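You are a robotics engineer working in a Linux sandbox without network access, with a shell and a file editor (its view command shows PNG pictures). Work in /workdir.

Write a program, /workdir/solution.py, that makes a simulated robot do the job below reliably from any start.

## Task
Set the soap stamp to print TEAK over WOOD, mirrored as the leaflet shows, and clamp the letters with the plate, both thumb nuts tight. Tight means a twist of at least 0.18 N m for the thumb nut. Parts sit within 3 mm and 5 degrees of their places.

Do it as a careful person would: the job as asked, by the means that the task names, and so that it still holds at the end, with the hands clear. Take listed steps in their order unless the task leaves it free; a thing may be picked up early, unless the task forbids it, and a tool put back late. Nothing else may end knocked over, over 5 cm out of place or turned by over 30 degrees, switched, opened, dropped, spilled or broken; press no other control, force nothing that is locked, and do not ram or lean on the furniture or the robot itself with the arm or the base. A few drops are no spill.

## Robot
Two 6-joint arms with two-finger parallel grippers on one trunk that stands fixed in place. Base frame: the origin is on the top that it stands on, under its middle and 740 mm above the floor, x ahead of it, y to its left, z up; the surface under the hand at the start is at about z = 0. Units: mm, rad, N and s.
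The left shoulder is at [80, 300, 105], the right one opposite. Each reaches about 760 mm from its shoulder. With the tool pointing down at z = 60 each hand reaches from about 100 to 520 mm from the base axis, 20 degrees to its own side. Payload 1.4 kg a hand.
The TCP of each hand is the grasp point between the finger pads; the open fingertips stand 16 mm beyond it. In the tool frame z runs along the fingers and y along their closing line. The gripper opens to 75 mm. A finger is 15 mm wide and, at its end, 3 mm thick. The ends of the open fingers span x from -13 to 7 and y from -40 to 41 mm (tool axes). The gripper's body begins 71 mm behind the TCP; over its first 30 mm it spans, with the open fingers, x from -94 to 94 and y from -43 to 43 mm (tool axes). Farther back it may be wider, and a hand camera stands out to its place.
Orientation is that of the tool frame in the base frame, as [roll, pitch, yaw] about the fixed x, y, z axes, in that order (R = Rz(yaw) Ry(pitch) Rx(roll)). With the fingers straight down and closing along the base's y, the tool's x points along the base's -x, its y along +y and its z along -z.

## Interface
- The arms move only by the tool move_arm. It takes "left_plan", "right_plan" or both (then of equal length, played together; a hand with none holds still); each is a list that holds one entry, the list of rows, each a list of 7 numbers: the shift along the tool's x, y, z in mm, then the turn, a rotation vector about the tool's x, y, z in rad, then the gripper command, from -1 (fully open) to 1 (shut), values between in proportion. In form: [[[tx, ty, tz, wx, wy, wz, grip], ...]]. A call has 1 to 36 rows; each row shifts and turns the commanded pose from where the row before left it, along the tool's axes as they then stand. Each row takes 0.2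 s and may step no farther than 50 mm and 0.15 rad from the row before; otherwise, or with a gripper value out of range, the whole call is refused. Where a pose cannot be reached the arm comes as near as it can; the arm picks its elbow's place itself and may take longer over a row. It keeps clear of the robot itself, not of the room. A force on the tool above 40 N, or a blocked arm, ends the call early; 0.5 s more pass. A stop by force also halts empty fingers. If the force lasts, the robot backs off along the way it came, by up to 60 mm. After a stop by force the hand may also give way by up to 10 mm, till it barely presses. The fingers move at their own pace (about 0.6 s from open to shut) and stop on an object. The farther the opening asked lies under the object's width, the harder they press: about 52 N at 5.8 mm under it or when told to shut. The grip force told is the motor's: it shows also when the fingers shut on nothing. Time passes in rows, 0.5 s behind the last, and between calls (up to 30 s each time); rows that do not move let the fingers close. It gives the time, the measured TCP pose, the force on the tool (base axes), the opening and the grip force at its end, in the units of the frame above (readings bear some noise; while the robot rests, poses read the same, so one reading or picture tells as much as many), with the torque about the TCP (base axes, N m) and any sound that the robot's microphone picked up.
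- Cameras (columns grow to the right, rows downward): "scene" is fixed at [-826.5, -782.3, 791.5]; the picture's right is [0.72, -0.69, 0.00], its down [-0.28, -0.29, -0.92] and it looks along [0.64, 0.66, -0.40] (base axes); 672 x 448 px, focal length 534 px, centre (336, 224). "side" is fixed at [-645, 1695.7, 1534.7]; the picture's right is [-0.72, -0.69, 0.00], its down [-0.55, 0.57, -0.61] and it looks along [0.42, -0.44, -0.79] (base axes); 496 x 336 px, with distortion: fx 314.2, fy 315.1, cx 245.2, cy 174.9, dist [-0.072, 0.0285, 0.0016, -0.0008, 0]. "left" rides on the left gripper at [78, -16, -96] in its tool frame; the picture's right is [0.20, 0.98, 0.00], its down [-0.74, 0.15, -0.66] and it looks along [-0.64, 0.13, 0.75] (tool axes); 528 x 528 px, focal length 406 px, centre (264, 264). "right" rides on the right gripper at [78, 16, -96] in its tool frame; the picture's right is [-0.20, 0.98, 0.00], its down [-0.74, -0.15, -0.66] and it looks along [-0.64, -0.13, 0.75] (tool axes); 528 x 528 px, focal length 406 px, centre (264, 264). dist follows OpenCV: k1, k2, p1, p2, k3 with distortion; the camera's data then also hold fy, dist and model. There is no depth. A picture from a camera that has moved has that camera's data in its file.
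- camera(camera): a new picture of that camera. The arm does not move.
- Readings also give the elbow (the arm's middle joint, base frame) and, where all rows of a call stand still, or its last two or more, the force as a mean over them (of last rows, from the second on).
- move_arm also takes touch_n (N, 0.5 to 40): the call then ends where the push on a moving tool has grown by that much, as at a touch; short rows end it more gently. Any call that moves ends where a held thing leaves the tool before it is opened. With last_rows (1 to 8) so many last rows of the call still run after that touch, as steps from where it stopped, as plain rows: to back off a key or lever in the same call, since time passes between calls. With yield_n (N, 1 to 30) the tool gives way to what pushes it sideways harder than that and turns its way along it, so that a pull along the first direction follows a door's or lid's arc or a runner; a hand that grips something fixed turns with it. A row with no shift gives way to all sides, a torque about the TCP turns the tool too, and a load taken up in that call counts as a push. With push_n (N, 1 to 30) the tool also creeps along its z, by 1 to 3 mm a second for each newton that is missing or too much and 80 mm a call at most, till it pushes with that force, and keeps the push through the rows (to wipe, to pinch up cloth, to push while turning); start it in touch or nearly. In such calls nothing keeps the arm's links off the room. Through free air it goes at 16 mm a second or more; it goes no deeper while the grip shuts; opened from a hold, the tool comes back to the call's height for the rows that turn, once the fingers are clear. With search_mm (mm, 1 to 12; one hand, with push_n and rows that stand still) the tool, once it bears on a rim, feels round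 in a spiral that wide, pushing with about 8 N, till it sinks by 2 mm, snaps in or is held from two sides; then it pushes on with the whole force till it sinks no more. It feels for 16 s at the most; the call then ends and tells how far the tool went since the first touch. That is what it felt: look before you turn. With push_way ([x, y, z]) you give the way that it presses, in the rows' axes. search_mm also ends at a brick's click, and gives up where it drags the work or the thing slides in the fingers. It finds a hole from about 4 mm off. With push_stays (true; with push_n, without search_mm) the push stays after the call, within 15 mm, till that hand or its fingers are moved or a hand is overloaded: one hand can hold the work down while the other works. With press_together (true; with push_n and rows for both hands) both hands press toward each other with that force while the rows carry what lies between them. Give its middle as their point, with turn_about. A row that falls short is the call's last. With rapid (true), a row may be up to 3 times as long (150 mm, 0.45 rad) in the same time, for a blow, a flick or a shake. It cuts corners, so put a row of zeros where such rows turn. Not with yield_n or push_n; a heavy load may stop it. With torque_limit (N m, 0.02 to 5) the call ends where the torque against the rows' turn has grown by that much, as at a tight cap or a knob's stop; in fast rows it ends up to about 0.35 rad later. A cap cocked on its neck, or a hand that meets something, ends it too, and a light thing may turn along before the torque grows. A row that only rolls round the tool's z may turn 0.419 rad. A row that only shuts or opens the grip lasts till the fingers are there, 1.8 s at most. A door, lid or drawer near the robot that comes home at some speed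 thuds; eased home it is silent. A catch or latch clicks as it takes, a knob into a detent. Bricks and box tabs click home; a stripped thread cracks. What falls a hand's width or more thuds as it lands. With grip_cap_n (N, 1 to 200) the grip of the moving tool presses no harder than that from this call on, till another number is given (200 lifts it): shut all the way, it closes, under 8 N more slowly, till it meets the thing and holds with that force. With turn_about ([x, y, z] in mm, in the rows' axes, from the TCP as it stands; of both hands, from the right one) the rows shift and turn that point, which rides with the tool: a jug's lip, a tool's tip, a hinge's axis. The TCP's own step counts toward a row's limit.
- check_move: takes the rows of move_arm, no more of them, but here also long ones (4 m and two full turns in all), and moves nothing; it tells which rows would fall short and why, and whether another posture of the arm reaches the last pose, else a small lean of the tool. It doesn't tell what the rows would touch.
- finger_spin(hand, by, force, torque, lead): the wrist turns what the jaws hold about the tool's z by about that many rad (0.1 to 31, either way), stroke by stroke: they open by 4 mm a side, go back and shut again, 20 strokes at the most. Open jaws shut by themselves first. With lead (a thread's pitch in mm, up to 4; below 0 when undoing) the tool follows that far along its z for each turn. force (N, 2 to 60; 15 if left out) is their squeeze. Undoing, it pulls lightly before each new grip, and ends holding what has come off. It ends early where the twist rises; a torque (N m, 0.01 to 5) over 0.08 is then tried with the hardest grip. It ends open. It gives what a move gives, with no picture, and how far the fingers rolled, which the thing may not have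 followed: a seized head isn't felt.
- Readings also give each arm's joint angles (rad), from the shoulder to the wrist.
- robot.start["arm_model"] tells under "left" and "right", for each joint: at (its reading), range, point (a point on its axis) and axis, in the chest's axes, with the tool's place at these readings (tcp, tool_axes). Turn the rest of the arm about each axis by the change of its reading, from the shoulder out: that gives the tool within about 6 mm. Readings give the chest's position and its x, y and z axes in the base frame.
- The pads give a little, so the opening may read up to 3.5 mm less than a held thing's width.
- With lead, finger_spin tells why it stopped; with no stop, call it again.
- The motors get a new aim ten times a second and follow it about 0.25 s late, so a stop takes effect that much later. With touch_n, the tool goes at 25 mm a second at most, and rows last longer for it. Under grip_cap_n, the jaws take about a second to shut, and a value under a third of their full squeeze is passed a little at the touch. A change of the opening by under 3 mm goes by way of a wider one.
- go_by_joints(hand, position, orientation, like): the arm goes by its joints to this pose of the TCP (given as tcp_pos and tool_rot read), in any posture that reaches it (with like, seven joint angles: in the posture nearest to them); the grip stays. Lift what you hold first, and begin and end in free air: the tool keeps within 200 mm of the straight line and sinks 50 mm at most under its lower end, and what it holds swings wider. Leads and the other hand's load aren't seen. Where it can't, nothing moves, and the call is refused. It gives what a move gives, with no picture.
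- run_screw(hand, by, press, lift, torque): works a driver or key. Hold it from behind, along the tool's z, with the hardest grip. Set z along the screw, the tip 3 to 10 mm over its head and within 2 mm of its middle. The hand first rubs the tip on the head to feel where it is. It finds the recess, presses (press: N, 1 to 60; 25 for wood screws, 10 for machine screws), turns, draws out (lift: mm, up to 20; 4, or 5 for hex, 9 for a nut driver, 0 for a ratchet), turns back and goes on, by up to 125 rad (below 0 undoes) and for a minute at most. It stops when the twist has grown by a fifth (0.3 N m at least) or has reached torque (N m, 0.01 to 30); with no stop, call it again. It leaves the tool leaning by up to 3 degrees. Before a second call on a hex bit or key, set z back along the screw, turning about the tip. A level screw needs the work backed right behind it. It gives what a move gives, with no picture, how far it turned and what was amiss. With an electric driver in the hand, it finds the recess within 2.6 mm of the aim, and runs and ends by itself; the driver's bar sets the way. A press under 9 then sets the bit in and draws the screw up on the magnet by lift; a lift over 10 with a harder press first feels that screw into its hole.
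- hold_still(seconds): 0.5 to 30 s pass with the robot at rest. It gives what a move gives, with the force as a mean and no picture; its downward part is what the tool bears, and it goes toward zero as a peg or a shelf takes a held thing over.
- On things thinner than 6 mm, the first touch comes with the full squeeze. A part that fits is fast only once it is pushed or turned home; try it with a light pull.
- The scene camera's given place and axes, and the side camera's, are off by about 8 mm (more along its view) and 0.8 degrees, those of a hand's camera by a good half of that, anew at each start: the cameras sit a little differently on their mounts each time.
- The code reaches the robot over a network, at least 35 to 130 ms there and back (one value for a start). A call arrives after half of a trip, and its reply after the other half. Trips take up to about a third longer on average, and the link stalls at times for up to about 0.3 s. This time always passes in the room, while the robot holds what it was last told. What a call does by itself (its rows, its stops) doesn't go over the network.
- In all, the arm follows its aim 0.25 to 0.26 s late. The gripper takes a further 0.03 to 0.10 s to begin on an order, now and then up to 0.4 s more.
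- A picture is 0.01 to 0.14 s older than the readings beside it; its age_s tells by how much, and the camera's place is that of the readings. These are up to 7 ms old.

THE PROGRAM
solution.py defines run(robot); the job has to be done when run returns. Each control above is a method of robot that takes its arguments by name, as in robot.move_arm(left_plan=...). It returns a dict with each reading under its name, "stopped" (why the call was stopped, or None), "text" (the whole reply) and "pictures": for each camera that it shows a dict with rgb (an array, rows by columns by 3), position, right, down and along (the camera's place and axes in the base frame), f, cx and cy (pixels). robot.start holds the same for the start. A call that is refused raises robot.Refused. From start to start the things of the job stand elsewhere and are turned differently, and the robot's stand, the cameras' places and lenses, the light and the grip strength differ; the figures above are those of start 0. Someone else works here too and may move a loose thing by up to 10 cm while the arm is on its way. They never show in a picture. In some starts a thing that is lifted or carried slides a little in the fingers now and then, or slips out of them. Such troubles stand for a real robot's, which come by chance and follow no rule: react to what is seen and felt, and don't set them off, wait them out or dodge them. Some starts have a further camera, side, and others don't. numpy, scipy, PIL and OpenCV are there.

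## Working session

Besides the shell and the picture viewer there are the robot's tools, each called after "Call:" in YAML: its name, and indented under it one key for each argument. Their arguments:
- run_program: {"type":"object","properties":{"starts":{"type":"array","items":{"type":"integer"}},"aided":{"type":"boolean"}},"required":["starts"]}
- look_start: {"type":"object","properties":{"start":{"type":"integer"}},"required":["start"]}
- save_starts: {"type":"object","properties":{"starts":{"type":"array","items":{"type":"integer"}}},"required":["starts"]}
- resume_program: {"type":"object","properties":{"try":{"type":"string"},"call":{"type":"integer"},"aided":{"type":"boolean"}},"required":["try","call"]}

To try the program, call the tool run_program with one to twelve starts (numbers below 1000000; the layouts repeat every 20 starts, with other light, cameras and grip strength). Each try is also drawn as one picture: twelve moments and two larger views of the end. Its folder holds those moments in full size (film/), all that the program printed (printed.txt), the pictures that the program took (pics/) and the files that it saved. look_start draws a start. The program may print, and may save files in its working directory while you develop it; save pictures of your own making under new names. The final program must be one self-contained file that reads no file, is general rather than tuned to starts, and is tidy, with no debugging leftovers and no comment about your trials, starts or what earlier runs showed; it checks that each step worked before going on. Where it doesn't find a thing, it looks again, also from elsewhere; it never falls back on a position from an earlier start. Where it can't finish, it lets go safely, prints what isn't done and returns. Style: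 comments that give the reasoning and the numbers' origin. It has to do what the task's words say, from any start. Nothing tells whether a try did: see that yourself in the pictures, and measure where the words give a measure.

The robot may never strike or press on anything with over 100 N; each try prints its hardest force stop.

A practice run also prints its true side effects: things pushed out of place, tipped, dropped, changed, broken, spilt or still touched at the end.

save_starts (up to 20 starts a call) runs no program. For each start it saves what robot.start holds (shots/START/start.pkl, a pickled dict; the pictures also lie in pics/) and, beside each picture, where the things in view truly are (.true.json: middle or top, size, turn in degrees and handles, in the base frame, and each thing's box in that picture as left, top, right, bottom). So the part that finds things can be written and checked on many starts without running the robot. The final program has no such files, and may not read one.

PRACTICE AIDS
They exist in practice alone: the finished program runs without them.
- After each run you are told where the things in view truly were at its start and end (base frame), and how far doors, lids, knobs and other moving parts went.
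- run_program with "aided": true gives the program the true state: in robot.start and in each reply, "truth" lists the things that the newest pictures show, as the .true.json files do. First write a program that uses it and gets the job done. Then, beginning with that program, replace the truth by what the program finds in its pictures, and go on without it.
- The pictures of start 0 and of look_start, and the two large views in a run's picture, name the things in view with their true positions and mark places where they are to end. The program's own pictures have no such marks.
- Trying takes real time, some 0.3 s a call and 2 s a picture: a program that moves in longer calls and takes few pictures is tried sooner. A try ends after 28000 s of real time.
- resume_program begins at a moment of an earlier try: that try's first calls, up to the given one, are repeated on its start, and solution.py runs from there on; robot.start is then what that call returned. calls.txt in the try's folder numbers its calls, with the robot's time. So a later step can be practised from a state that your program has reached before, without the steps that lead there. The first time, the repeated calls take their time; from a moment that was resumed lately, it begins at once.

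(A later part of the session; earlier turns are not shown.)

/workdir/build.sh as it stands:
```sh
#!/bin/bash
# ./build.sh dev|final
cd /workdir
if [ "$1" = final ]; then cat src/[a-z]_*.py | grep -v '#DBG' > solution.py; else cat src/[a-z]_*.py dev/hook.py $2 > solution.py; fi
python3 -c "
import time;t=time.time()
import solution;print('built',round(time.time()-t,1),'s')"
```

View /workdir/pics/m.png

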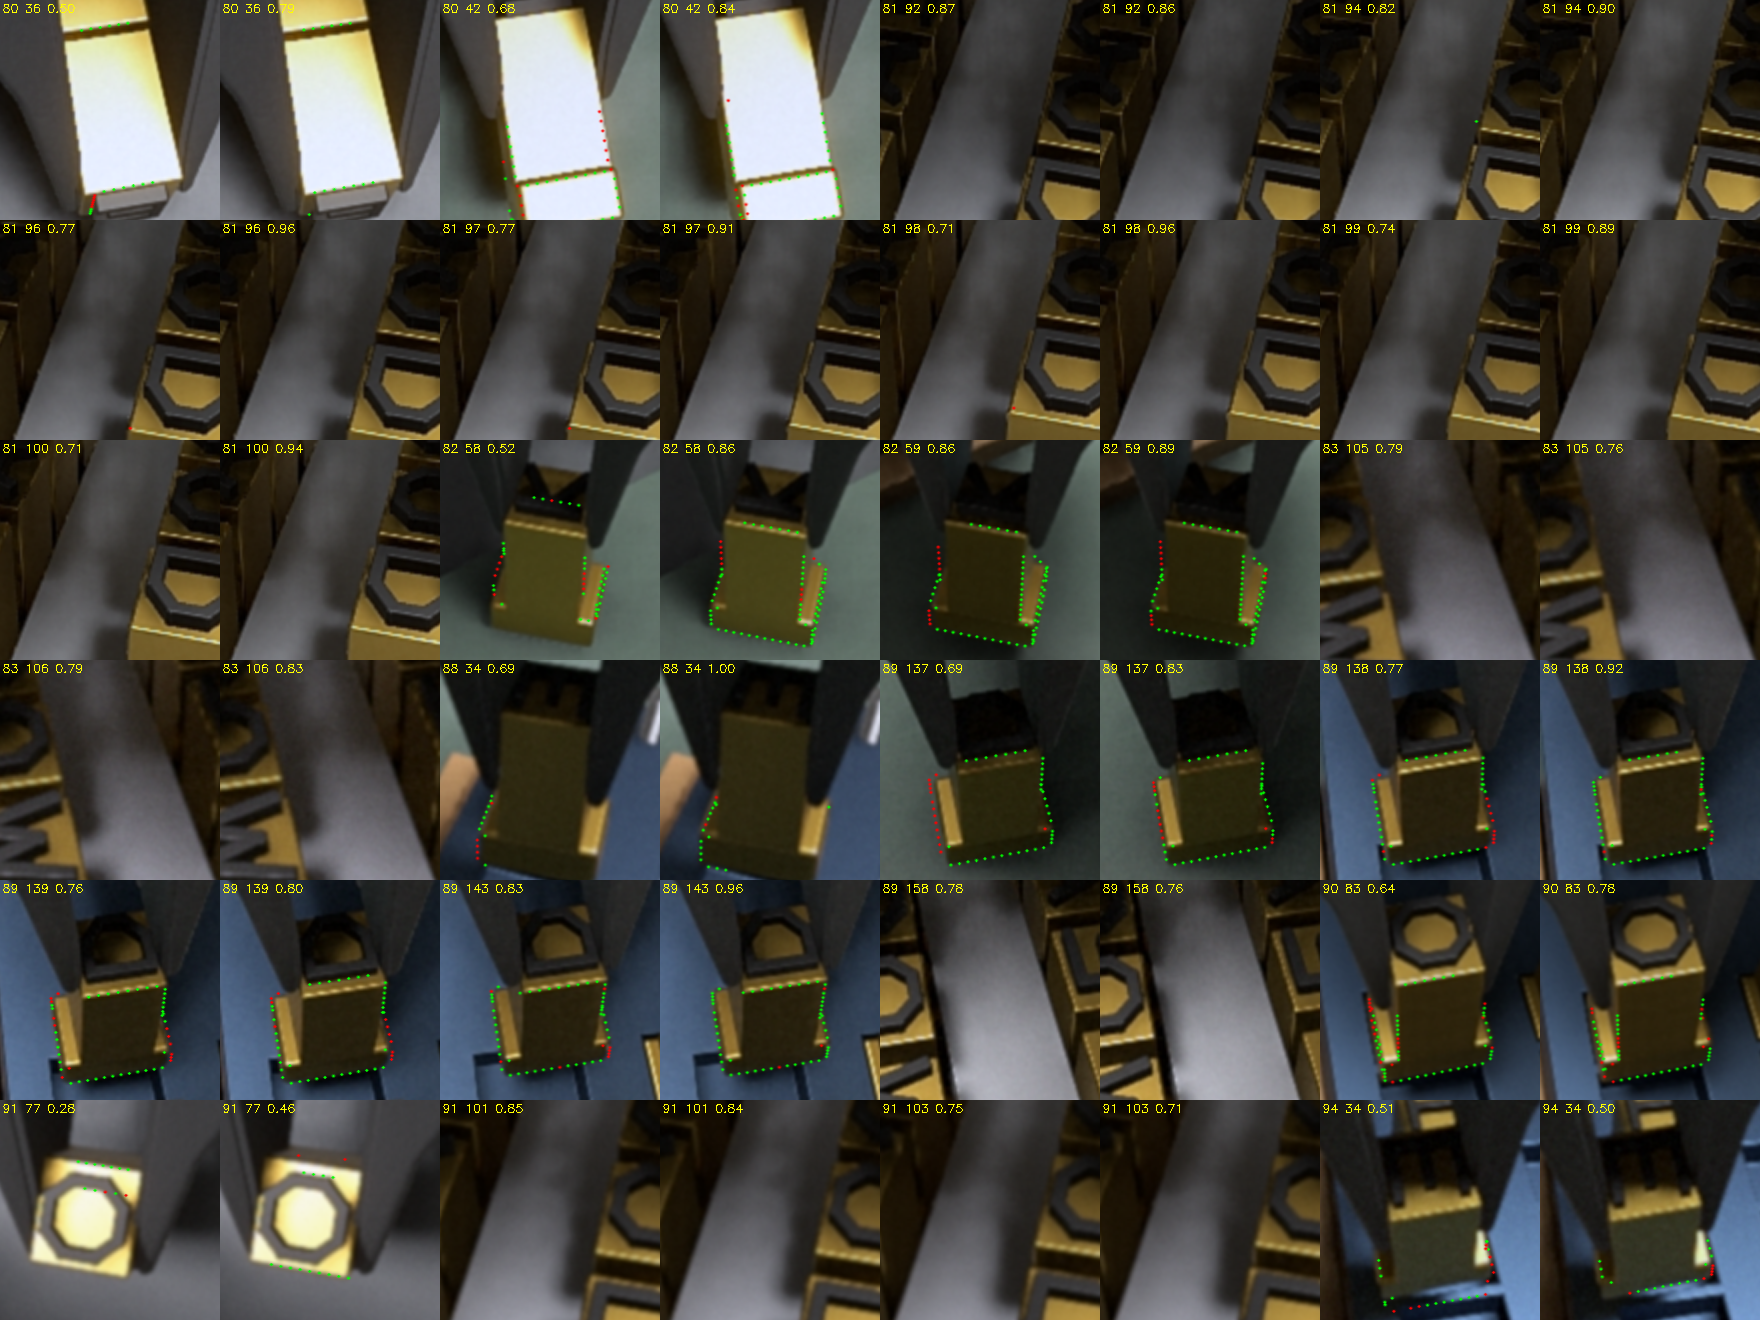

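```bash
cd /workdir && grep -n " p8[89] \| p9[0-9] \| p10[0-2] " runs/022_start81/log.txt | grep -v stroke | cut -c1-140 | head -50; python3 dev/ov.py 022_start81 91:hold 92:hold 94:hold 96:hold 98:hold 100:hold w=600 cols=3; cp pics/m.png pics/m2.png; python3 /tmp/h1.py >/dev/null
```

```text
208:[c297 p88 t589]   fit hold 0.87 185 [-0.12  0.36 -0.05] [-0.02 -0.34  0.04]
209:[c299 p89 t592]   fit hold 0.89 162 [-0.02  0.    0.03] [ 0.18  0.03 -0.05]
210:[c301 p89 t594]    feel [-0.14 -0.63 -0.07] 26.88 f [ 0.4  0.2 -0.5]
211:[c302 p89 t596]    feel [ 0.27 -0.44 -0.07] 24.83 f [0.7 1.  0.6]
212:[c303 p89 t597]    feel [ 0.37 -0.34 -0.07] 24.44 f [0.51 1.4  4.6 ]
213:[c305 p89 t600]    feel [0.28 0.35 0.03] 24.64 f [ 0.2 -0.   0.7]
214:[c306 p89 t601]    feel [ 0.48  0.25 -0.08] 24.34 f [0.81 1.6  5.  ]
215:[c308 p89 t603]    feel [0.5  0.65 0.03] 24.27 f [0.6 0.6 3.3]
216:[c309 p89 t605]    feel [ 0.8   0.45 -0.08] 24.07 f [1.2 1.2 4.6]
217:[c311 p89 t607]    feel [ 1.31 -0.7   0.12] 23.73 f [0.71 2.1  4.6 ]
218:[c313 p89 t610]    feel [1.37 0.7  0.35] 24.19 f [ 0.6 -0.3  4. ]
219:[c315 p89 t613]    feel [ 0.56 -1.15  0.32] 21.05 f [ 0.9 -0.  -1.5]
220:[c316 p89 t615]    feel [ 0.56 -0.83  0.34] 18.24 f [-0.6 -1.3 -0.6]
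221:[c317 p89 t616]    feel [ 0.95 -1.13  0.34] 16.54 f [ 0.3  0.6 -0.1]
222:[c319 p90 t617]   fit hold 0.94 116 [-0.32  0.02  0.06] [-0.14 -0.15  0.04]
223:[c319 p90 t617]    feel [ 0.18 -0.93  0.38] 13.9 f [ 0.7  0.1 -0.8]
224:[c321 p91 t618]   fit hold 0.97 98 [-0.47 -0.03  0.1 ] [-0.16 -0.1  -0.05]
225:[c321 p91 t618]    feel [ 0.11 -1.56  0.24] 11.47 f [ 0.3  1.2 -0.2]
226:[c323 p92 t619]   fit hold 0.87 87 [-0.1   0.1   0.97] [ 0.07  0.6  -0.04]
227:[c323 p92 t619]    feel [ 0.92 -1.17  0.05] 10.32 f [ 1.3  1.  -0.7]
228:[c326 p93 t622]   fit hold 0.89 90 [ 0.08 -0.02 -0.11] [-0.   -0.04  0.  ]
229:[c326 p93 t622]    feel [ 0.9  -0.61  0.09] 9.36 f [-0.9  0.3 -0.5]
230:[c328 p94 t623]   fit hold 0.82 84 [-0.78  0.11  1.15] [ 0.01  0.51 -0.07]
231:[c328 p94 t623]    feel [-0.16 -0.45  0.05] 8.77 f [ 0.8 -0.6 -0.4]
232:[c331 p95 t626]   fit hold 0.81 82 [0.62 0.1  1.11] [-0.15  0.93 -0.12]
233:[c331 p95 t626]    feel [ 0.53 -0.54 -0.05] 9.05 f [ 0.5  0.3 -0.4]
234:[c334 p96 t629]   fit hold 0.77 82 [0.45 0.08 0.91] [-0.04  0.74 -0.02]
235:[c334 p96 t629]    feel [ 0.24 -0.35  0.04] 8.67 f [0.3 0.9 0. ]
236:[c337 p97 t632]   fit hold 0.77 82 [-0.52  0.02  0.37] [-0.03  0.28 -0.01]
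237:[c337 p97 t632]    feel [-0.77 -0.5   0.09] 8.25 f [2.1  1.29 0.8 ]
238:[c339 p98 t633]   fit hold 0.71 74 [-0.26  0.03  0.26] [-0.09  1.51  0.  ]
239:[c339 p98 t633]    feel [-1.11 -0.24  0.1 ] 8.24 f [1.41 1.39 1.9 ]
240:[c342 p99 t637]   fit hold 0.74 78 [-0.23 -0.   -0.28] [-0.04  0.46  0.08]
241:[c342 p99 t637]    feel [-0.37 -0.34  0.36] 8.26 f [0.81 1.7  1.3 ]
242:[c344 p100 t638]   fit hold 0.71 72 [ 0.03 -0.01 -0.01] [ 0.01  0.88 -0.03]
243:[c344 p100 t638]    feel [-0.85 -0.3   0.39] 7.77 f [1.41 2.29 1.5 ]
244:[c350 p101 t645]   fit holder 0.87 72 [-0.85  1.3   0.05] [ 0.07 -0.21  0.06]
245:[c350 p101 t645]   fit seated 0.94 63 [ 0.08  0.14 -1.07] [-0.12 -0.39  0.59]
246:[c350 p101 t645] STATE plate at call 350
247:[c350 p101 t645] PLAN red None 0.00 w4.0 [ 420. -293.   17.] yaw 18 tilt 0 | true nut d=[-0.3 -1.   0. ] yaw 138.0 tilt 0
248:[c350 p101 t645]      right relay 40.0 1.2 [0. 0. 0.] grip [ 0.  0. 23.] z [ 0.  0. -1.] joints [-1. 31. 86. 62. 92. 24.] cpu 43
249:[c353 p102 t654]   take None 0.00 w5.0 [0.71 1.36 0.24] [-0.   -0.    0.62] | true nut d=[-0.1  0.5  0.3] yaw 138.0 tilt 0
```

View /workdir/pics/m2.png

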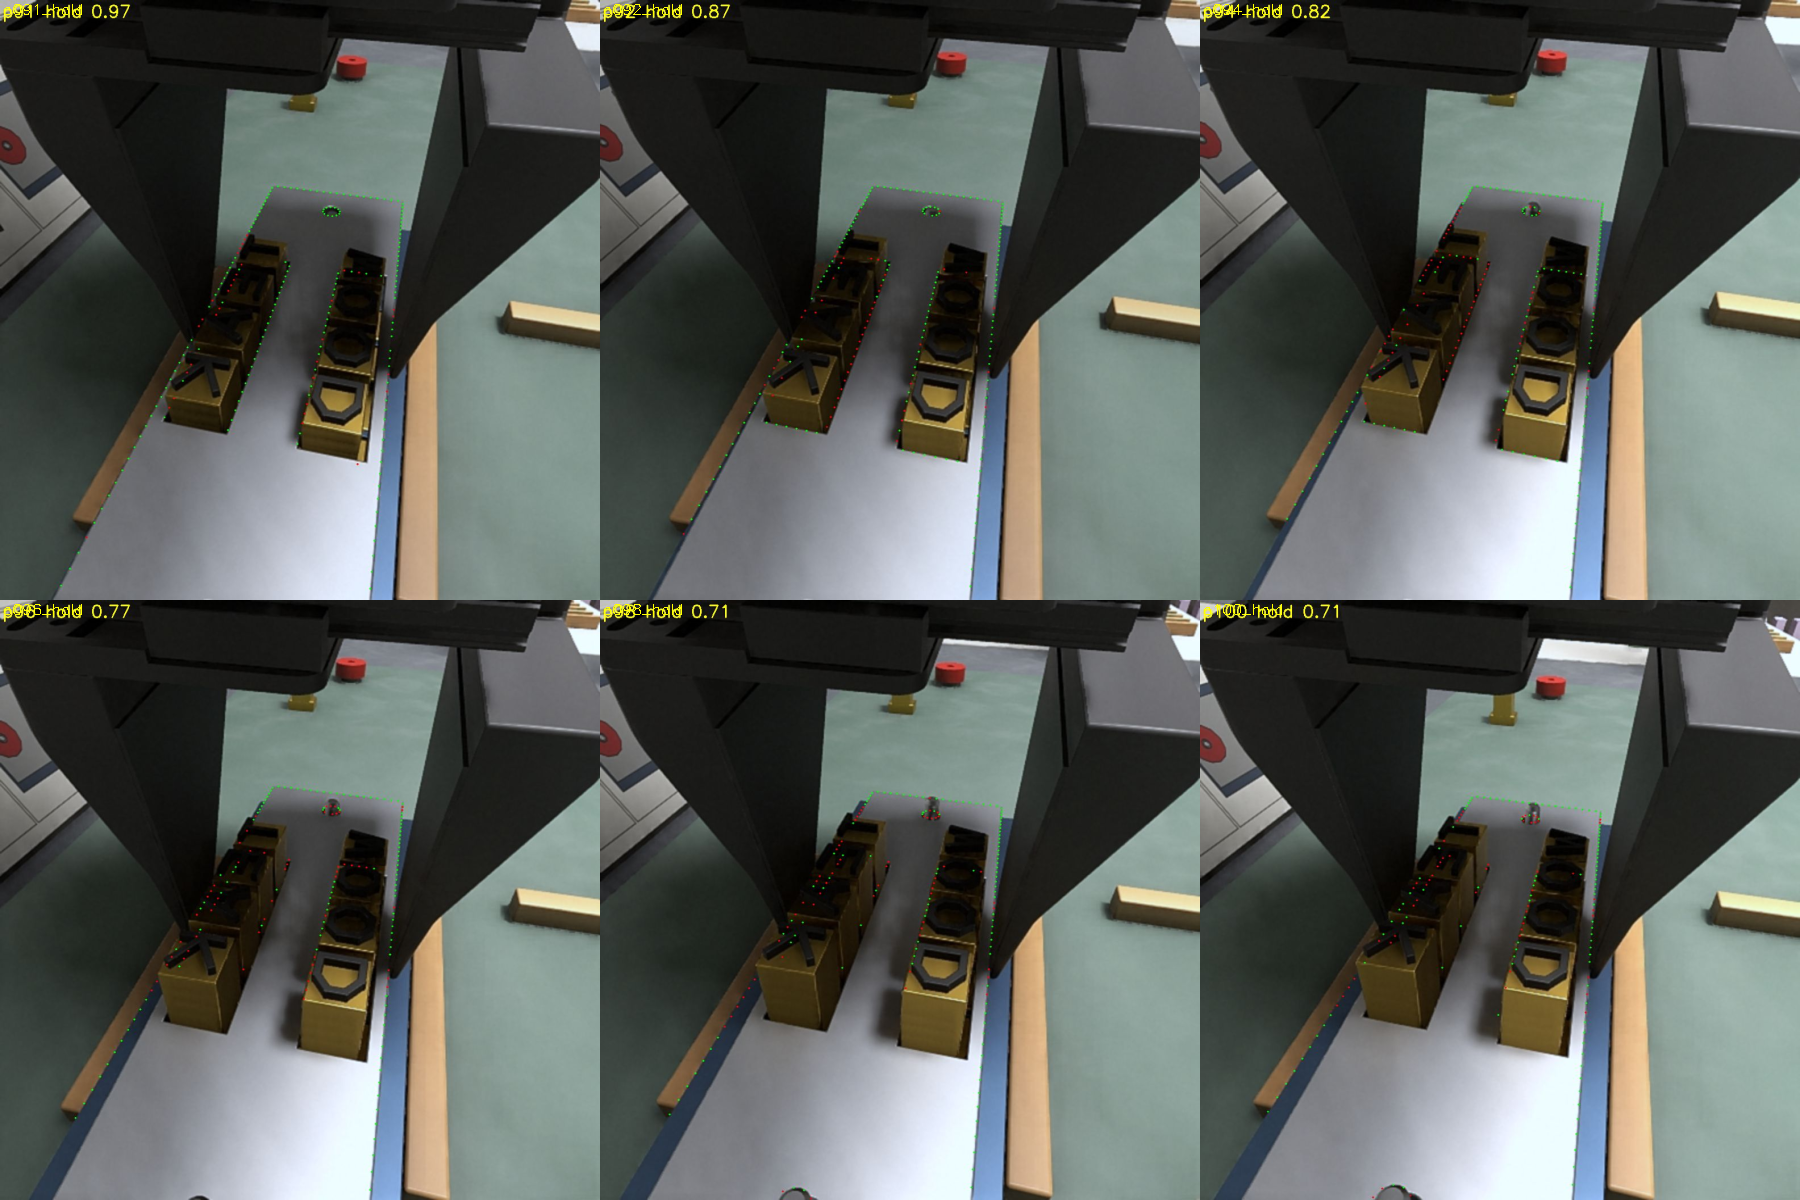

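```bash
cd /workdir && ./build.sh dev && python3 dev/p1.py 3 | grep -c "NONE\|LOOP\|NOSPOT"
```

```text
built 0.7 s
0
```

Call:
run_program:
  starts: [104,105,106,107,112,113,117,118,119,100,109,114]
  aided: true

```text
start 104: the program ran to its end; ended at 1505 s after 723 calls; force stops 0; side effects: none; picture: runs/023_start104/film.png
truly, at the start (base frame, mm): letter t block middle [289.0, -167.0, 26.0], turned 76.0 degrees; letter e block middle [225.0, 29.0, 26.0], turned -62.0 degrees; letter a block middle [363.0, -283.0, 26.0], turned -49.0 degrees; letter k block middle [347.0, 290.0, 26.0], turned -56.0 degrees; letter w block middle [477.0, 425.0, 26.0], turned -52.0 degrees; letter o block middle [459.0, 29.0, 26.0], turned -93.0 degrees; letter o block middle [493.0, -13.0, 26.0], turned 37.0 degrees; letter d block middle [413.0, -227.0, 26.0], turned -170.0 degrees; keeper plate middle [282.0, 70.0, 22.0], turned -90.0 degrees; thumb nut middle [294.0, 287.0, 17.0], turned 36.0 degrees; thumb nut middle [470.0, 162.0, 17.0], turned -9.0 degrees; letter i block middle [387.0, 345.0, 26.0], turned 90.0 degrees; letter l block middle [452.0, 290.0, 26.0], turned -90.0 degrees; letter n block middle [452.0, -205.0, 26.0], turned -90.0 degrees; type holder middle [397.0, 70.0, 24.0], turned -90.0 degrees; stamp board middle [367.0, 70.0, 10.0], turned -90.0 degrees
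truly, at the end (base frame, mm): letter t block middle [414.0, 42.0, 34.0], turned -91.0 degrees; letter e block middle [414.0, 60.0, 34.0], turned -91.0 degrees; letter a block middle [414.0, 78.0, 34.0], turned -91.0 degrees; letter k block middle [415.0, 96.0, 34.0], turned -90.0 degrees; letter w block middle [380.0, 42.0, 34.0], turned -90.0 degrees; letter o block middle [380.0, 60.0, 34.0], turned -91.0 degrees; letter o block middle [381.0, 78.0, 34.0], turned 90.0 degrees; letter d block middle [381.0, 96.0, 34.0], turned -90.0 degrees; keeper plate middle [397.0, 68.0, 27.0], turned -90.0 degrees; thumb nut middle [397.0, -5.0, 38.0], turned -3.0 degrees; thumb nut middle [398.0, 143.0, 38.0], turned -31.0 degrees; letter i block middle [387.0, 345.0, 26.0], turned 90.0 degrees; letter l block middle [452.0, 290.0, 26.0], turned -90.0 degrees; slat middle [147.0, -715.0, 9.0], turned -92.0 degrees; letter n block middle [452.0, -205.0, 26.0], turned -90.0 degrees; stamp board middle [367.0, 70.0, 10.0], turned -90.0 degrees

start 105: the program ran to its end; ended at 1482 s after 684 calls; force stops 0; side effects: none; picture: runs/023_start105/film.png
truly, at the start (base frame, mm): letter t block middle [252.0, -217.0, 26.0], turned 147.0 degrees; letter e block middle [199.0, 218.0, 26.0], turned -5.0 degrees; letter a block middle [460.0, -260.0, 26.0], turned 25.0 degrees; letter k block middle [448.0, 45.0, 26.0], turned -60.0 degrees; letter w block middle [311.0, 286.0, 26.0], turned 45.0 degrees; letter o block middle [369.0, -251.0, 26.0], turned 122.0 degrees; letter o block middle [175.0, 51.0, 26.0], turned -61.0 degrees; letter d block middle [319.0, -356.0, 26.0], turned 161.0 degrees; keeper plate middle [232.0, -30.0, 22.0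], turned -90.0 degrees; thumb nut middle [172.0, -96.0, 17.0], turned 96.0 degrees; thumb nut middle [422.0, -21.0, 17.0], turned 123.0 degrees; letter n block middle [402.0, -305.0, 26.0], turned -90.0 degrees; letter i block middle [337.0, 245.0, 26.0], turned 90.0 degrees; letter l block middle [402.0, 190.0, 26.0], turned -90.0 degrees; type holder middle [347.0, -30.0, 24.0], turned -90.0 degrees; stamp board middle [317.0, -30.0, 10.0], turned -90.0 degrees
truly, at the end (base frame, mm): letter t block middle [363.0, -59.0, 34.0], turned -91.0 degrees; letter e block middle [363.0, -41.0, 34.0], turned -91.0 degrees; letter a block middle [364.0, -23.0, 34.0], turned -91.0 degrees; letter k block middle [364.0, -5.0, 34.0], turned -91.0 degrees; letter w block middle [329.0, -58.0, 34.0], turned -91.0 degrees; letter o block middle [330.0, -22.0, 34.0], turned 89.0 degrees; letter o block middle [329.0, -40.0, 34.0], turned -91.0 degrees; letter d block middle [330.0, -4.0, 34.0], turned -91.0 degrees; keeper plate middle [346.0, -32.0, 27.0], turned -91.0 degrees; thumb nut middle [346.0, -105.0, 38.0], turned 117.0 degrees; thumb nut middle [348.0, 43.0, 38.0], turned 76.0 degrees; letter n block middle [402.0, -306.0, 26.0], turned -90.0 degrees; letter l block middle [402.0, 189.0, 26.0], turned -90.0 degrees; stamp board middle [317.0, -31.0, 10.0], turned -90.0 degrees; type holder middle [347.0, -31.0, 24.0], turned -91.0 degrees; short divider middle [162.0, -330.0, -270.0], turned -90.0 degrees

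start 106: the program ran to its end; ended at 1081 s after 469 calls; force stops 0; side effects: none; picture: runs/023_start106/film.png
truly, at the start (base frame, mm): letter t block middle [474.0, -37.0, 26.0], turned -168.0 degrees; letter e block middle [248.0, 202.0, 26.0], turned 8.0 degrees; letter a block middle [460.0, 133.0, 26.0], turned 12.0 degrees; letter k block middle [226.0, 141.0, 26.0], turned 20.0 degrees; letter w block middle [156.0, -80.0, 17.0], turned 175.0 degrees; letter o block middle [495.0, -301.0, 26.0], turned 160.0 degrees; letter o block middle [273.0, 93.0, 26.0], turned 49.0 degrees; letter d block middle [477.0, -133.0, 26.0], turned 126.0 degrees; keeper plate middle [282.0, -30.0, 22.0], turned -90.0 degrees; thumb nut middle [504.0, 319.0, 17.0], turned 63.0 degrees; thumb nut middle [285.0, -178.0, 17.0], turned -41.0 degrees; letter n block middle [452.0, -305.0, 26.0], turned -90.0 degrees; letter i block middle [387.0, 245.0, 26.0], turned 90.0 degrees; letter l block middle [452.0, 190.0, 26.0], turned -90.0 degrees; type holder middle [397.0, -30.0, 24.0], turned -90.0 degrees; stamp board middle [367.0, -30.0, 10.0], turned -90.0 degrees
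truly, at the end (base frame, mm): letter t block middle [414.0, -57.0, 34.0], turned -92.0 degrees; letter e block middle [414.0, -40.0, 34.0], turned -91.0 degrees; letter a block middle [415.0, -22.0, 34.0], turned -90.0 degrees; letter k block middle [414.0, -4.0, 34.0], turned -91.0 degrees; letter w block middle [380.0, -57.0, 34.0], turned -91.0 degrees; letter o block middle [380.0, -21.0, 34.0], turned -91.0 degrees; letter o block middle [380.0, -39.0, 34.0], turned 89.0 degrees; letter d block middle [381.0, -3.0, 34.0], turned -91.0 degrees; keeper plate middle [396.0, -30.0, 27.0], turned -91.0 degrees; thumb nut middle [398.0, 44.0, 38.0], turned 179.0 degrees; thumb nut middle [397.0, -104.0, 38.0], turned -122.0 degrees; letter i block middle [387.0, 245.0, 26.0], turned 90.0 degrees; letter n block middle [452.0, -305.0, 26.0], turned -90.0 degrees; letter l block middle [452.0, 190.0, 26.0], turned -90.0 degrees; stamp board middle [367.0, -30.0, 10.0], turned -90.0 degrees; slat middle [147.0, -815.0, 9.0], turned -92.0 degrees

start 107: the program ran to its end; ended at 1142 s after 822 calls; force stops 0; side effects: none; picture: runs/023_start107/film.png
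truly, at the start (base frame, mm): letter t block middle [373.0, -207.0, 26.0], turned 142.0 degrees; letter e block middle [439.0, 183.0, 26.0], turned 99.0 degrees; letter a block middle [414.0, -137.0, 26.0], turned -109.0 degrees; letter k block middle [448.0, -10.0, 26.0], turned -155.0 degrees; letter w block middle [294.0, 282.0, 26.0], turned 153.0 degrees; letter o block middle [273.0, -261.0, 26.0], turned -71.0 degrees; letter o block middle [286.0, 134.0, 26.0], turned -162.0 degrees; letter d block middle [363.0, -348.0, 26.0], turned 5.0 degrees; keeper plate middle [232.0, 20.0, 22.0], turned -90.0 degrees; thumb nut middle [216.0, 237.0, 17.0], turned -59.0 degrees; thumb nut middle [312.0, -341.0, 17.0], turned 53.0 degrees; letter n block middle [402.0, -255.0, 26.0], turned -90.0 degrees; letter l block middle [402.0, 240.0, 26.0], turned -90.0 degrees; letter i block middle [337.0, 295.0, 26.0], turned 90.0 degrees; type holder middle [347.0, 20.0, 24.0], turned -90.0 degrees; stamp board middle [317.0, 20.0, 10.0], turned -90.0 degrees
truly, at the end (base frame, mm): letter t block middle [364.0, -7.0, 34.0], turned -89.0 degrees; letter e block middle [364.0, 11.0, 34.0], turned -90.0 degrees; letter a block middle [364.0, 28.0, 34.0], turned -90.0 degrees; letter k block middle [364.0, 47.0, 34.0], turned -90.0 degrees; letter w block middle [331.0, -8.0, 34.0], turned -90.0 degrees; letter o block middle [330.0, 28.0, 34.0], turned -90.0 degrees; letter o block middle [331.0, 11.0, 34.0], turned 91.0 degrees; letter d block middle [330.0, 46.0, 34.0], turned -90.0 degrees; keeper plate middle [347.0, 19.0, 28.0], turned -90.0 degrees; thumb nut middle [216.0, 237.0, 17.0], turned -59.0 degrees; thumb nut middle [348.0, 94.0, 44.0], turned 180.0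 degrees; letter i block middle [337.0, 295.0, 26.0], turned 90.0 degrees; letter n block middle [402.0, -255.0, 26.0], turned -90.0 degrees; letter l block middle [402.0, 240.0, 26.0], turned -90.0 degrees; stamp board middle [317.0, 20.0, 10.0], turned -90.0 degrees; type holder middle [347.0, 20.0, 24.0], turned -90.0 degrees
Stopped, as a thumb nut does not turn. Not done: thumb nut, thumb nut.

start 112: the program ran to its end; ended at 1032 s after 445 calls; force stops 0; side effects: none; picture: runs/023_start112/film.png
truly, at the start (base frame, mm): letter t block middle [434.0, -159.0, 26.0], turned -168.0 degrees; letter e block middle [150.0, 152.0, 17.0], turned 122.0 degrees; letter a block middle [298.0, -141.0, 26.0], turned 121.0 degrees; letter k block middle [235.0, 360.0, 26.0], turned 27.0 degrees; letter w block middle [427.0, 125.0, 26.0], turned -71.0 degrees; letter o block middle [260.0, -74.0, 26.0], turned 103.0 degrees; letter o block middle [457.0, 34.0, 26.0], turned 150.0 degrees; letter d block middle [447.0, 164.0, 26.0], turned 9.0 degrees; keeper plate middle [232.0, 120.0, 22.0], turned -90.0 degrees; thumb nut middle [280.0, 353.0, 17.0], turned 33.0 degrees; thumb nut middle [208.0, -85.0, 17.0], turned 81.0 degrees; letter l block middle [402.0, 340.0, 26.0], turned -90.0 degrees; letter i block middle [337.0, 395.0, 26.0], turned 90.0 degrees; letter n block middle [402.0, -155.0, 26.0], turned -90.0 degrees; type holder middle [347.0, 120.0, 24.0], turned -90.0 degrees; stamp board middle [317.0, 120.0, 10.0], turned -90.0 degrees
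truly, at the end (base frame, mm): letter t block middle [364.0, 93.0, 34.0], turned -91.0 degrees; letter e block middle [364.0, 111.0, 34.0], turned -90.0 degrees; letter a block middle [364.0, 129.0, 34.0], turned -91.0 degrees; letter k block middle [365.0, 147.0, 34.0], turned -90.0 degrees; letter w block middle [330.0, 94.0, 34.0], turned -91.0 degrees; letter o block middle [330.0, 111.0, 34.0], turned 90.0 degrees; letter o block middle [331.0, 129.0, 34.0], turned 89.0 degrees; letter d block middle [331.0, 147.0, 34.0], turned -91.0 degrees; keeper plate middle [347.0, 120.0, 27.0], turned -90.0 degrees; thumb nut middle [347.0, 46.0, 38.0], turned -33.0 degrees; thumb nut middle [348.0, 194.0, 38.0], turned 149.0 degrees; letter i block middle [337.0, 395.0, 26.0], turned 90.0 degrees; letter l block middle [402.0, 340.0, 26.0], turned -90.0 degrees; slat middle [97.0, -665.0, 9.0], turned -92.0 degrees; stamp board middle [317.0, 120.0, 10.0], turned -90.0 degrees; type holder middle [347.0, 120.0, 24.0], turned -91.0 degrees

start 113: the program ran to its end; ended at 1463 s after 730 calls; force stops 0; side effects: none; picture: runs/023_start113/film.png
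truly, at the start (base frame, mm): letter t block middle [204.0, -167.0, 17.0], turned -160.0 degrees; letter e block middle [408.0, 123.0, 26.0], turned -174.0 degrees; letter a block middle [336.0, -291.0, 26.0], turned -141.0 degrees; letter k block middle [465.0, 311.0, 26.0], turned 9.0 degrees; letter w block middle [391.0, 289.0, 26.0], turned 38.0 degrees; letter o block middle [383.0, -269.0, 26.0], turned -105.0 degrees; letter o block middle [220.0, 9.0, 26.0], turned 168.0 degrees; letter d block middle [422.0, -177.0, 26.0], turned 103.0 degrees; keeper plate middle [282.0, -30.0, 22.0], turned -90.0 degrees; thumb nut middle [374.0, 186.0, 17.0], turned 140.0 degrees; thumb nut middle [289.0, -274.0, 17.0], turned 140.0 degrees; letter n block middle [452.0, -305.0, 26.0], turned -90.0 degrees; letter i block middle [387.0, 245.0, 26.0], turned 90.0 degrees; letter l block middle [452.0, 190.0, 26.0], turned -90.0 degrees; type holder middle [397.0, -30.0, 24.0], turned -90.0 degrees; stamp board middle [367.0, -30.0, 10.0], turned -90.0 degrees
truly, at the end (base frame, mm): letter t block middle [413.0, -58.0, 34.0], turned -90.0 degrees; letter e block middle [413.0, -40.0, 34.0], turned -90.0 degrees; letter a block middle [413.0, -22.0, 34.0], turned -90.0 degrees; letter k block middle [413.0, -4.0, 34.0], turned -90.0 degrees; letter w block middle [379.0, -58.0, 34.0], turned -90.0 degrees; letter o block middle [379.0, -40.0, 34.0], turned -90.0 degrees; letter o block middle [379.0, -22.0, 34.0], turned 90.0 degrees; letter d block middle [379.0, -4.0, 34.0], turned -90.0 degrees; keeper plate middle [395.0, -30.0, 27.0], turned -90.0 degrees; thumb nut middle [396.0, -105.0, 38.0], turned -3.0 degrees; thumb nut middle [396.0, 43.0, 38.0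], turned 27.0 degrees; letter i block middle [386.0, 245.0, 26.0], turned 90.0 degrees; letter n block middle [451.0, -305.0, 26.0], turned -90.0 degrees; letter l block middle [451.0, 190.0, 26.0], turned -90.0 degrees; short divider middle [212.0, -330.0, -270.0], turned -90.0 degrees; stamp board middle [366.0, -30.0, 10.0], turned -90.0 degrees

start 117: the program ran to its end; ended at 1392 s after 692 calls; force stops 0; side effects: none; picture: runs/023_start117/film.png
truly, at the start (base frame, mm): letter t block middle [421.0, -96.0, 26.0], turned 150.0 degrees; letter e block middle [307.0, 315.0, 26.0], turned -156.0 degrees; letter a block middle [224.0, -23.0, 26.0], turned -172.0 degrees; letter k block middle [236.0, 202.0, 26.0], turned -48.0 degrees; letter w block middle [376.0, 289.0, 26.0], turned 57.0 degrees; letter o block middle [342.0, -191.0, 26.0], turned 177.0 degrees; letter o block middle [470.0, 367.0, 26.0], turned 68.0 degrees; letter d block middle [429.0, -253.0, 26.0], turned 1.0 degrees; keeper plate middle [282.0, 70.0, 22.0], turned -90.0 degrees; thumb nut middle [359.0, 245.0, 17.0], turned -139.0 degrees; thumb nut middle [291.0, -201.0, 17.0], turned -115.0 degrees; letter i block middle [387.0, 345.0, 26.0], turned 90.0 degrees; letter l block middle [452.0, 290.0, 26.0], turned -90.0 degrees; letter n block middle [452.0, -205.0, 26.0], turned -90.0 degrees; type holder middle [397.0, 70.0, 24.0], turned -90.0 degrees; stamp board middle [367.0, 70.0, 10.0], turned -90.0 degrees
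truly, at the end (base frame, mm): letter t block middle [414.0, 43.0, 34.0], turned -91.0 degrees; letter e block middle [414.0, 61.0, 34.0], turned -91.0 degrees; letter a block middle [414.0, 79.0, 34.0], turned -91.0 degrees; letter k block middle [415.0, 97.0, 34.0], turned -91.0 degrees; letter w block middle [380.0, 44.0, 34.0], turned -91.0 degrees; letter o block middle [380.0, 62.0, 34.0], turned -91.0 degrees; letter o block middle [380.0, 80.0, 34.0], turned -91.0 degrees; letter d block middle [381.0, 98.0, 34.0], turned -91.0 degrees; keeper plate middle [396.0, 70.0, 27.0], turned -91.0 degrees; thumb nut middle [398.0, 145.0, 38.0], turned 58.0 degrees; thumb nut middle [396.0, -3.0, 38.0], turned 24.0 degrees; letter i block middle [387.0, 345.0, 26.0], turned 90.0 degrees; letter l block middle [452.0, 290.0, 26.0], turned -90.0 degrees; slat middle [147.0, -715.0, 9.0], turned -92.0 degrees; letter n block middle [452.0, -205.0, 26.0], turned -90.0 degrees; stamp board middle [367.0, 70.0, 10.0], turned -90.0 degrees

start 118: the program ran to its end; ended at 1109 s after 472 calls; force stops 0; side effects: none; picture: runs/023_start118/film.png
truly, at the start (base frame, mm): letter t block middle [195.0, -145.0, 8.0], turned 162.0 degrees; letter e block middle [510.0, 340.0, 26.0], turned -101.0 degrees; letter a block middle [461.0, -96.0, 26.0], turned -65.0 degrees; letter k block middle [242.0, 257.0, 26.0], turned 84.0 degrees; letter w block middle [490.0, 247.0, 26.0], turned -60.0 degrees; letter o block middle [322.0, -192.0, 26.0], turned -101.0 degrees; letter o block middle [186.0, 27.0, 17.0], turned 43.0 degrees; letter d block middle [531.0, -183.0, 17.0], turned 163.0 degrees; keeper plate middle [282.0, 70.0, 22.0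], turned -90.0 degrees; thumb nut middle [221.0, -72.0, 17.0], turned 52.0 degrees; thumb nut middle [357.0, -248.0, 17.0], turned -175.0 degrees; letter i block middle [387.0, 345.0, 26.0], turned 90.0 degrees; letter l block middle [452.0, 290.0, 26.0], turned -90.0 degrees; letter n block middle [452.0, -205.0, 26.0], turned -90.0 degrees; type holder middle [397.0, 70.0, 24.0], turned -90.0 degrees; stamp board middle [367.0, 70.0, 10.0], turned -90.0 degrees
truly, at the end (base frame, mm): letter t block middle [413.0, 43.0, 34.0], turned -91.0 degrees; letter e block middle [413.0, 61.0, 34.0], turned -91.0 degrees; letter a block middle [414.0, 79.0, 34.0], turned -91.0 degrees; letter k block middle [414.0, 97.0, 34.0], turned -91.0 degrees; letter w block middle [379.0, 43.0, 34.0], turned -91.0 degrees; letter o block middle [380.0, 61.0, 34.0], turned -92.0 degrees; letter o block middle [380.0, 79.0, 34.0], turned 89.0 degrees; letter d block middle [380.0, 97.0, 34.0], turned -91.0 degrees; keeper plate middle [396.0, 70.0, 27.0], turned -91.0 degrees; thumb nut middle [398.0, 144.0, 38.0], turned 88.0 degrees; thumb nut middle [396.0, -4.0, 38.0], turned -18.0 degrees; letter i block middle [387.0, 345.0, 26.0], turned 90.0 degrees; letter l block middle [452.0, 290.0, 26.0], turned -90.0 degrees; slat middle [147.0, -715.0, 9.0], turned -92.0 degrees; letter n block middle [452.0, -205.0, 26.0], turned -90.0 degrees; stamp board middle [367.0, 70.0, 10.0], turned -90.0 degrees

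start 119: the program ran to its end; ended at 1210 s after 523 calls; force stops 0; side effects: none; picture: runs/023_start119/film.png
truly, at the start (base frame, mm): letter t block middle [285.0, -196.0, 26.0], turned 153.0 degrees; letter e block middle [410.0, 382.0, 26.0], turned 151.0 degrees; letter a block middle [171.0, 36.0, 17.0], turned -26.0 degrees; letter k block middle [382.0, 171.0, 26.0], turned -168.0 degrees; letter w block middle [549.0, 269.0, 9.0], turned 58.0 degrees; letter o block middle [408.0, -106.0, 26.0], turned 59.0 degrees; letter o block middle [422.0, 180.0, 26.0], turned 75.0 degrees; letter d block middle [232.0, -156.0, 26.0], turned -87.0 degrees; keeper plate middle [282.0, 20.0, 22.0], turned -90.0 degrees; thumb nut middle [493.0, 208.0, 17.0], turned -67.0 degrees; thumb nut middle [452.0, -147.0, 17.0], turned -34.0 degrees; letter i block middle [387.0, 295.0, 26.0], turned 90.0 degrees; letter n block middle [452.0, -255.0, 26.0], turned -90.0 degrees; letter l block middle [452.0, 240.0, 26.0], turned -90.0 degrees; type holder middle [397.0, 20.0, 24.0], turned -90.0 degrees; stamp board middle [367.0, 20.0, 10.0], turned -90.0 degrees
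truly, at the end (base frame, mm): letter t block middle [414.0, -7.0, 34.0], turned -91.0 degrees; letter e block middle [414.0, 10.0, 34.0], turned -90.0 degrees; letter a block middle [414.0, 29.0, 34.0], turned -90.0 degrees; letter k block middle [414.0, 46.0, 34.0], turned -90.0 degrees; letter w block middle [380.0, -7.0, 34.0], turned -90.0 degrees; letter o block middle [380.0, 11.0, 34.0], turned 89.0 degrees; letter o block middle [381.0, 28.0, 34.0], turned -90.0 degrees; letter d block middle [381.0, 46.0, 34.0], turned -91.0 degrees; keeper plate middle [397.0, 19.0, 27.0], turned -90.0 degrees; thumb nut middle [398.0, 94.0, 38.0], turned 120.0 degrees; thumb nut middle [397.0, -54.0, 38.0], turned -32.0 degrees; letter i block middle [387.0, 295.0, 26.0], turned 90.0 degrees; letter l block middle [452.0, 240.0, 26.0], turned -90.0 degrees; slat middle [147.0, -765.0, 9.0], turned -92.0 degrees; stamp board middle [367.0, 20.0, 10.0], turned -90.0 degrees

start 100: the program ran to its end; ended at 1517 s after 582 calls; force stops 0; side effects: none; picture: runs/023_start100/film.png
truly, at the start (base frame, mm): letter t block middle [346.0, -278.0, 26.0], turned 33.0 degrees; letter e block middle [165.0, 0.0, 9.0], turned -94.0 degrees; letter a block middle [421.0, -383.0, 26.0], turned -78.0 degrees; letter k block middle [336.0, -57.0, 26.0], turned -48.0 degrees; letter w block middle [264.0, 120.0, 26.0], turned 81.0 degrees; letter o block middle [235.0, -161.0, 26.0], turned 84.0 degrees; letter o block middle [452.0, 311.0, 26.0], turned 144.0 degrees; keeper plate middle [282.0, -30.0, 22.0], turned -90.0 degrees; thumb nut middle [345.0, 149.0, 17.0], turned -12.0 degrees; thumb nut middle [291.0, -264.0, 17.0], turned -5.0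 degrees; letter n block middle [452.0, -305.0, 26.0], turned -90.0 degrees; letter i block middle [387.0, 245.0, 26.0], turned 90.0 degrees; letter l block middle [452.0, 190.0, 26.0], turned -90.0 degrees; type holder middle [397.0, -30.0, 24.0], turned -90.0 degrees; stamp board middle [367.0, -30.0, 10.0], turned -90.0 degrees; leaflet middle [632.0, -30.0, 133.0], turned -90.0 degrees
truly, at the end (base frame, mm): letter t block middle [414.0, -56.0, 34.0], turned -90.0 degrees; letter e block middle [414.0, -39.0, 34.0], turned -90.0 degrees; letter a block middle [415.0, -21.0, 34.0], turned -90.0 degrees; letter k block middle [414.0, -3.0, 34.0], turned -91.0 degrees; letter w block middle [380.0, -57.0, 34.0], turned -89.0 degrees; letter o block middle [380.0, -39.0, 35.0], turned 90.0 degrees; letter o block middle [381.0, -22.0, 40.0], turned 90.0 degrees; letter d block middle [380.0, -3.0, 34.0], turned -91.0 degrees; keeper plate middle [281.0, -30.0, 22.0], turned -91.0 degrees; thumb nut middle [345.0, 149.0, 17.0], turned -12.0 degrees; thumb nut middle [291.0, -264.0, 17.0], turned -5.0 degrees; letter i block middle [387.0, 245.0, 26.0], turned 90.0 degrees; letter n block middle [452.0, -305.0, 26.0], turned -90.0 degrees; letter l block middle [452.0, 190.0, 26.0], turned -90.0 degrees; slat middle [147.0, -815.0, 9.0], turned -92.0 degrees; short divider middle [212.0, -330.0, -270.0], turned -90.0 degrees
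truly, parts that move: door lever turns from 0 (shut) to 40 (open) degrees: -0 at the start, -0 to -0 on the way, -0 at the end
Stopped, as the next part is not to be found. Not done: plate, thumb nut, thumb nut.

start 109: the program ran to its end; ended at 1316 s after 546 calls; force stops 0; side effects: none; picture: runs/023_start109/film.png
truly, at the start (base frame, mm): letter t block middle [170.0, -246.0, 26.0], turned 60.0 degrees; letter e block middle [101.0, -53.0, 17.0], turned 120.0 degrees; letter a block middle [173.0, -121.0, 26.0], turned 17.0 degrees; letter k block middle [174.0, 148.0, 26.0], turned 103.0 degrees; letter o block middle [244.0, -248.0, 26.0], turned -110.0 degrees; letter o block middle [532.0, 221.0, 17.0], turned 154.0 degrees; letter d block middle [418.0, -45.0, 26.0], turned 57.0 degrees; keeper plate middle [232.0, -30.0, 22.0], turned -90.0 degrees; thumb nut middle [407.0, 112.0, 17.0], turned -115.0 degrees; thumb nut middle [256.0, -329.0, 17.0], turned 63.0 degrees; letter n block middle [402.0, -305.0, 26.0], turned -90.0 degrees; letter i block middle [337.0, 245.0, 26.0], turned 90.0 degrees; letter l block middle [402.0, 190.0, 26.0], turned -90.0 degrees; type holder middle [347.0, -30.0, 24.0], turned -90.0 degrees; stamp board middle [317.0, -30.0, 10.0], turned -90.0 degrees; leaflet middle [582.0, -30.0, 133.0], turned -90.0 degrees
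truly, at the end (base frame, mm): letter t block middle [363.0, -57.0, 34.0], turned -91.0 degrees; letter e block middle [363.0, -39.0, 34.0], turned -91.0 degrees; letter a block middle [364.0, -21.0, 34.0], turned -91.0 degrees; letter k block middle [364.0, -3.0, 34.0], turned -91.0 degrees; letter w block middle [329.0, -56.0, 34.0], turned -91.0 degrees; letter o block middle [330.0, -39.0, 34.0], turned -91.0 degrees; letter o block middle [330.0, -20.0, 34.0], turned 89.0 degrees; letter d block middle [330.0, -3.0, 34.0], turned -91.0 degrees; keeper plate middle [347.0, -29.0, 27.0], turned -90.0 degrees; thumb nut middle [348.0, 44.0, 38.0], turned 91.0 degrees; thumb nut middle [346.0, -104.0, 38.0], turned -125.0 degrees; letter i block middle [337.0, 245.0, 26.0], turned 90.0 degrees; letter l block middle [402.0, 190.0, 26.0], turned -90.0 degrees; stamp board middle [317.0, -30.0, 10.0], turned -90.0 degrees; type holder middle [347.0, -30.0, 24.0], turned -91.0 degrees

start 114: the program ran to its end; ended at 1307 s after 919 calls; force stops 0; side effects: none; picture: runs/023_start114/film.png
truly, at the start (base frame, mm): letter t block middle [139.0, -132.0, 17.0], turned 24.0 degrees; letter e block middle [442.0, -218.0, 26.0], turned 33.0 degrees; letter a block middle [482.0, -238.0, 26.0], turned -142.0 degrees; letter k block middle [471.0, 197.0, 26.0], turned -155.0 degrees; letter w block middle [362.0, 228.0, 26.0], turned 101.0 degrees; letter o block middle [180.0, -161.0, 9.0], turned 63.0 degrees; letter o block middle [516.0, 175.0, 26.0], turned 12.0 degrees; keeper plate middle [282.0, -80.0, 22.0], turned -90.0 degrees; thumb nut middle [335.0, 137.0, 17.0], turned 171.0 degrees; thumb nut middle [480.0, -397.0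, 17.0], turned -26.0 degrees; letter n block middle [452.0, -355.0, 26.0], turned -90.0 degrees; letter i block middle [387.0, 195.0, 26.0], turned 90.0 degrees; letter l block middle [452.0, 140.0, 26.0], turned -90.0 degrees; type holder middle [397.0, -80.0, 24.0], turned -90.0 degrees; stamp board middle [367.0, -80.0, 10.0], turned -90.0 degrees; leaflet middle [632.0, -80.0, 133.0], turned -90.0 degrees
truly, at the end (base frame, mm): letter t block middle [415.0, -106.0, 34.0], turned -91.0 degrees; letter e block middle [415.0, -89.0, 34.0], turned -90.0 degrees; letter a block middle [415.0, -70.0, 34.0], turned -90.0 degrees; letter k block middle [415.0, -53.0, 34.0], turned -90.0 degrees; letter o block middle [381.0, -70.0, 34.0], turned -90.0 degrees; letter d block middle [381.0, -52.0, 34.0], turned -90.0 degrees; keeper plate middle [397.0, -80.0, 28.0], turned -90.0 degrees; thumb nut middle [398.0, -5.0, 44.0], turned 0.0 degrees; thumb nut middle [480.0, -397.0, 17.0], turned -26.0 degrees; letter n block middle [452.0, -355.0, 26.0], turned -90.0 degrees; letter i block middle [387.0, 195.0, 26.0], turned 90.0 degrees; letter l block middle [452.0, 140.0, 26.0], turned -90.0 degrees; stamp board middle [367.0, -80.0, 10.0], turned -90.0 degrees; type holder middle [398.0, -79.0, 24.0], turned -90.0 degrees; short divider middle [212.0, -380.0, -270.0], turned -90.0 degrees; short divider middle [257.0, -380.0, -270.0], turned -90.0 degrees
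Stopped, as a thumb nut does not turn. Not done: thumb nut, thumb nut.
```

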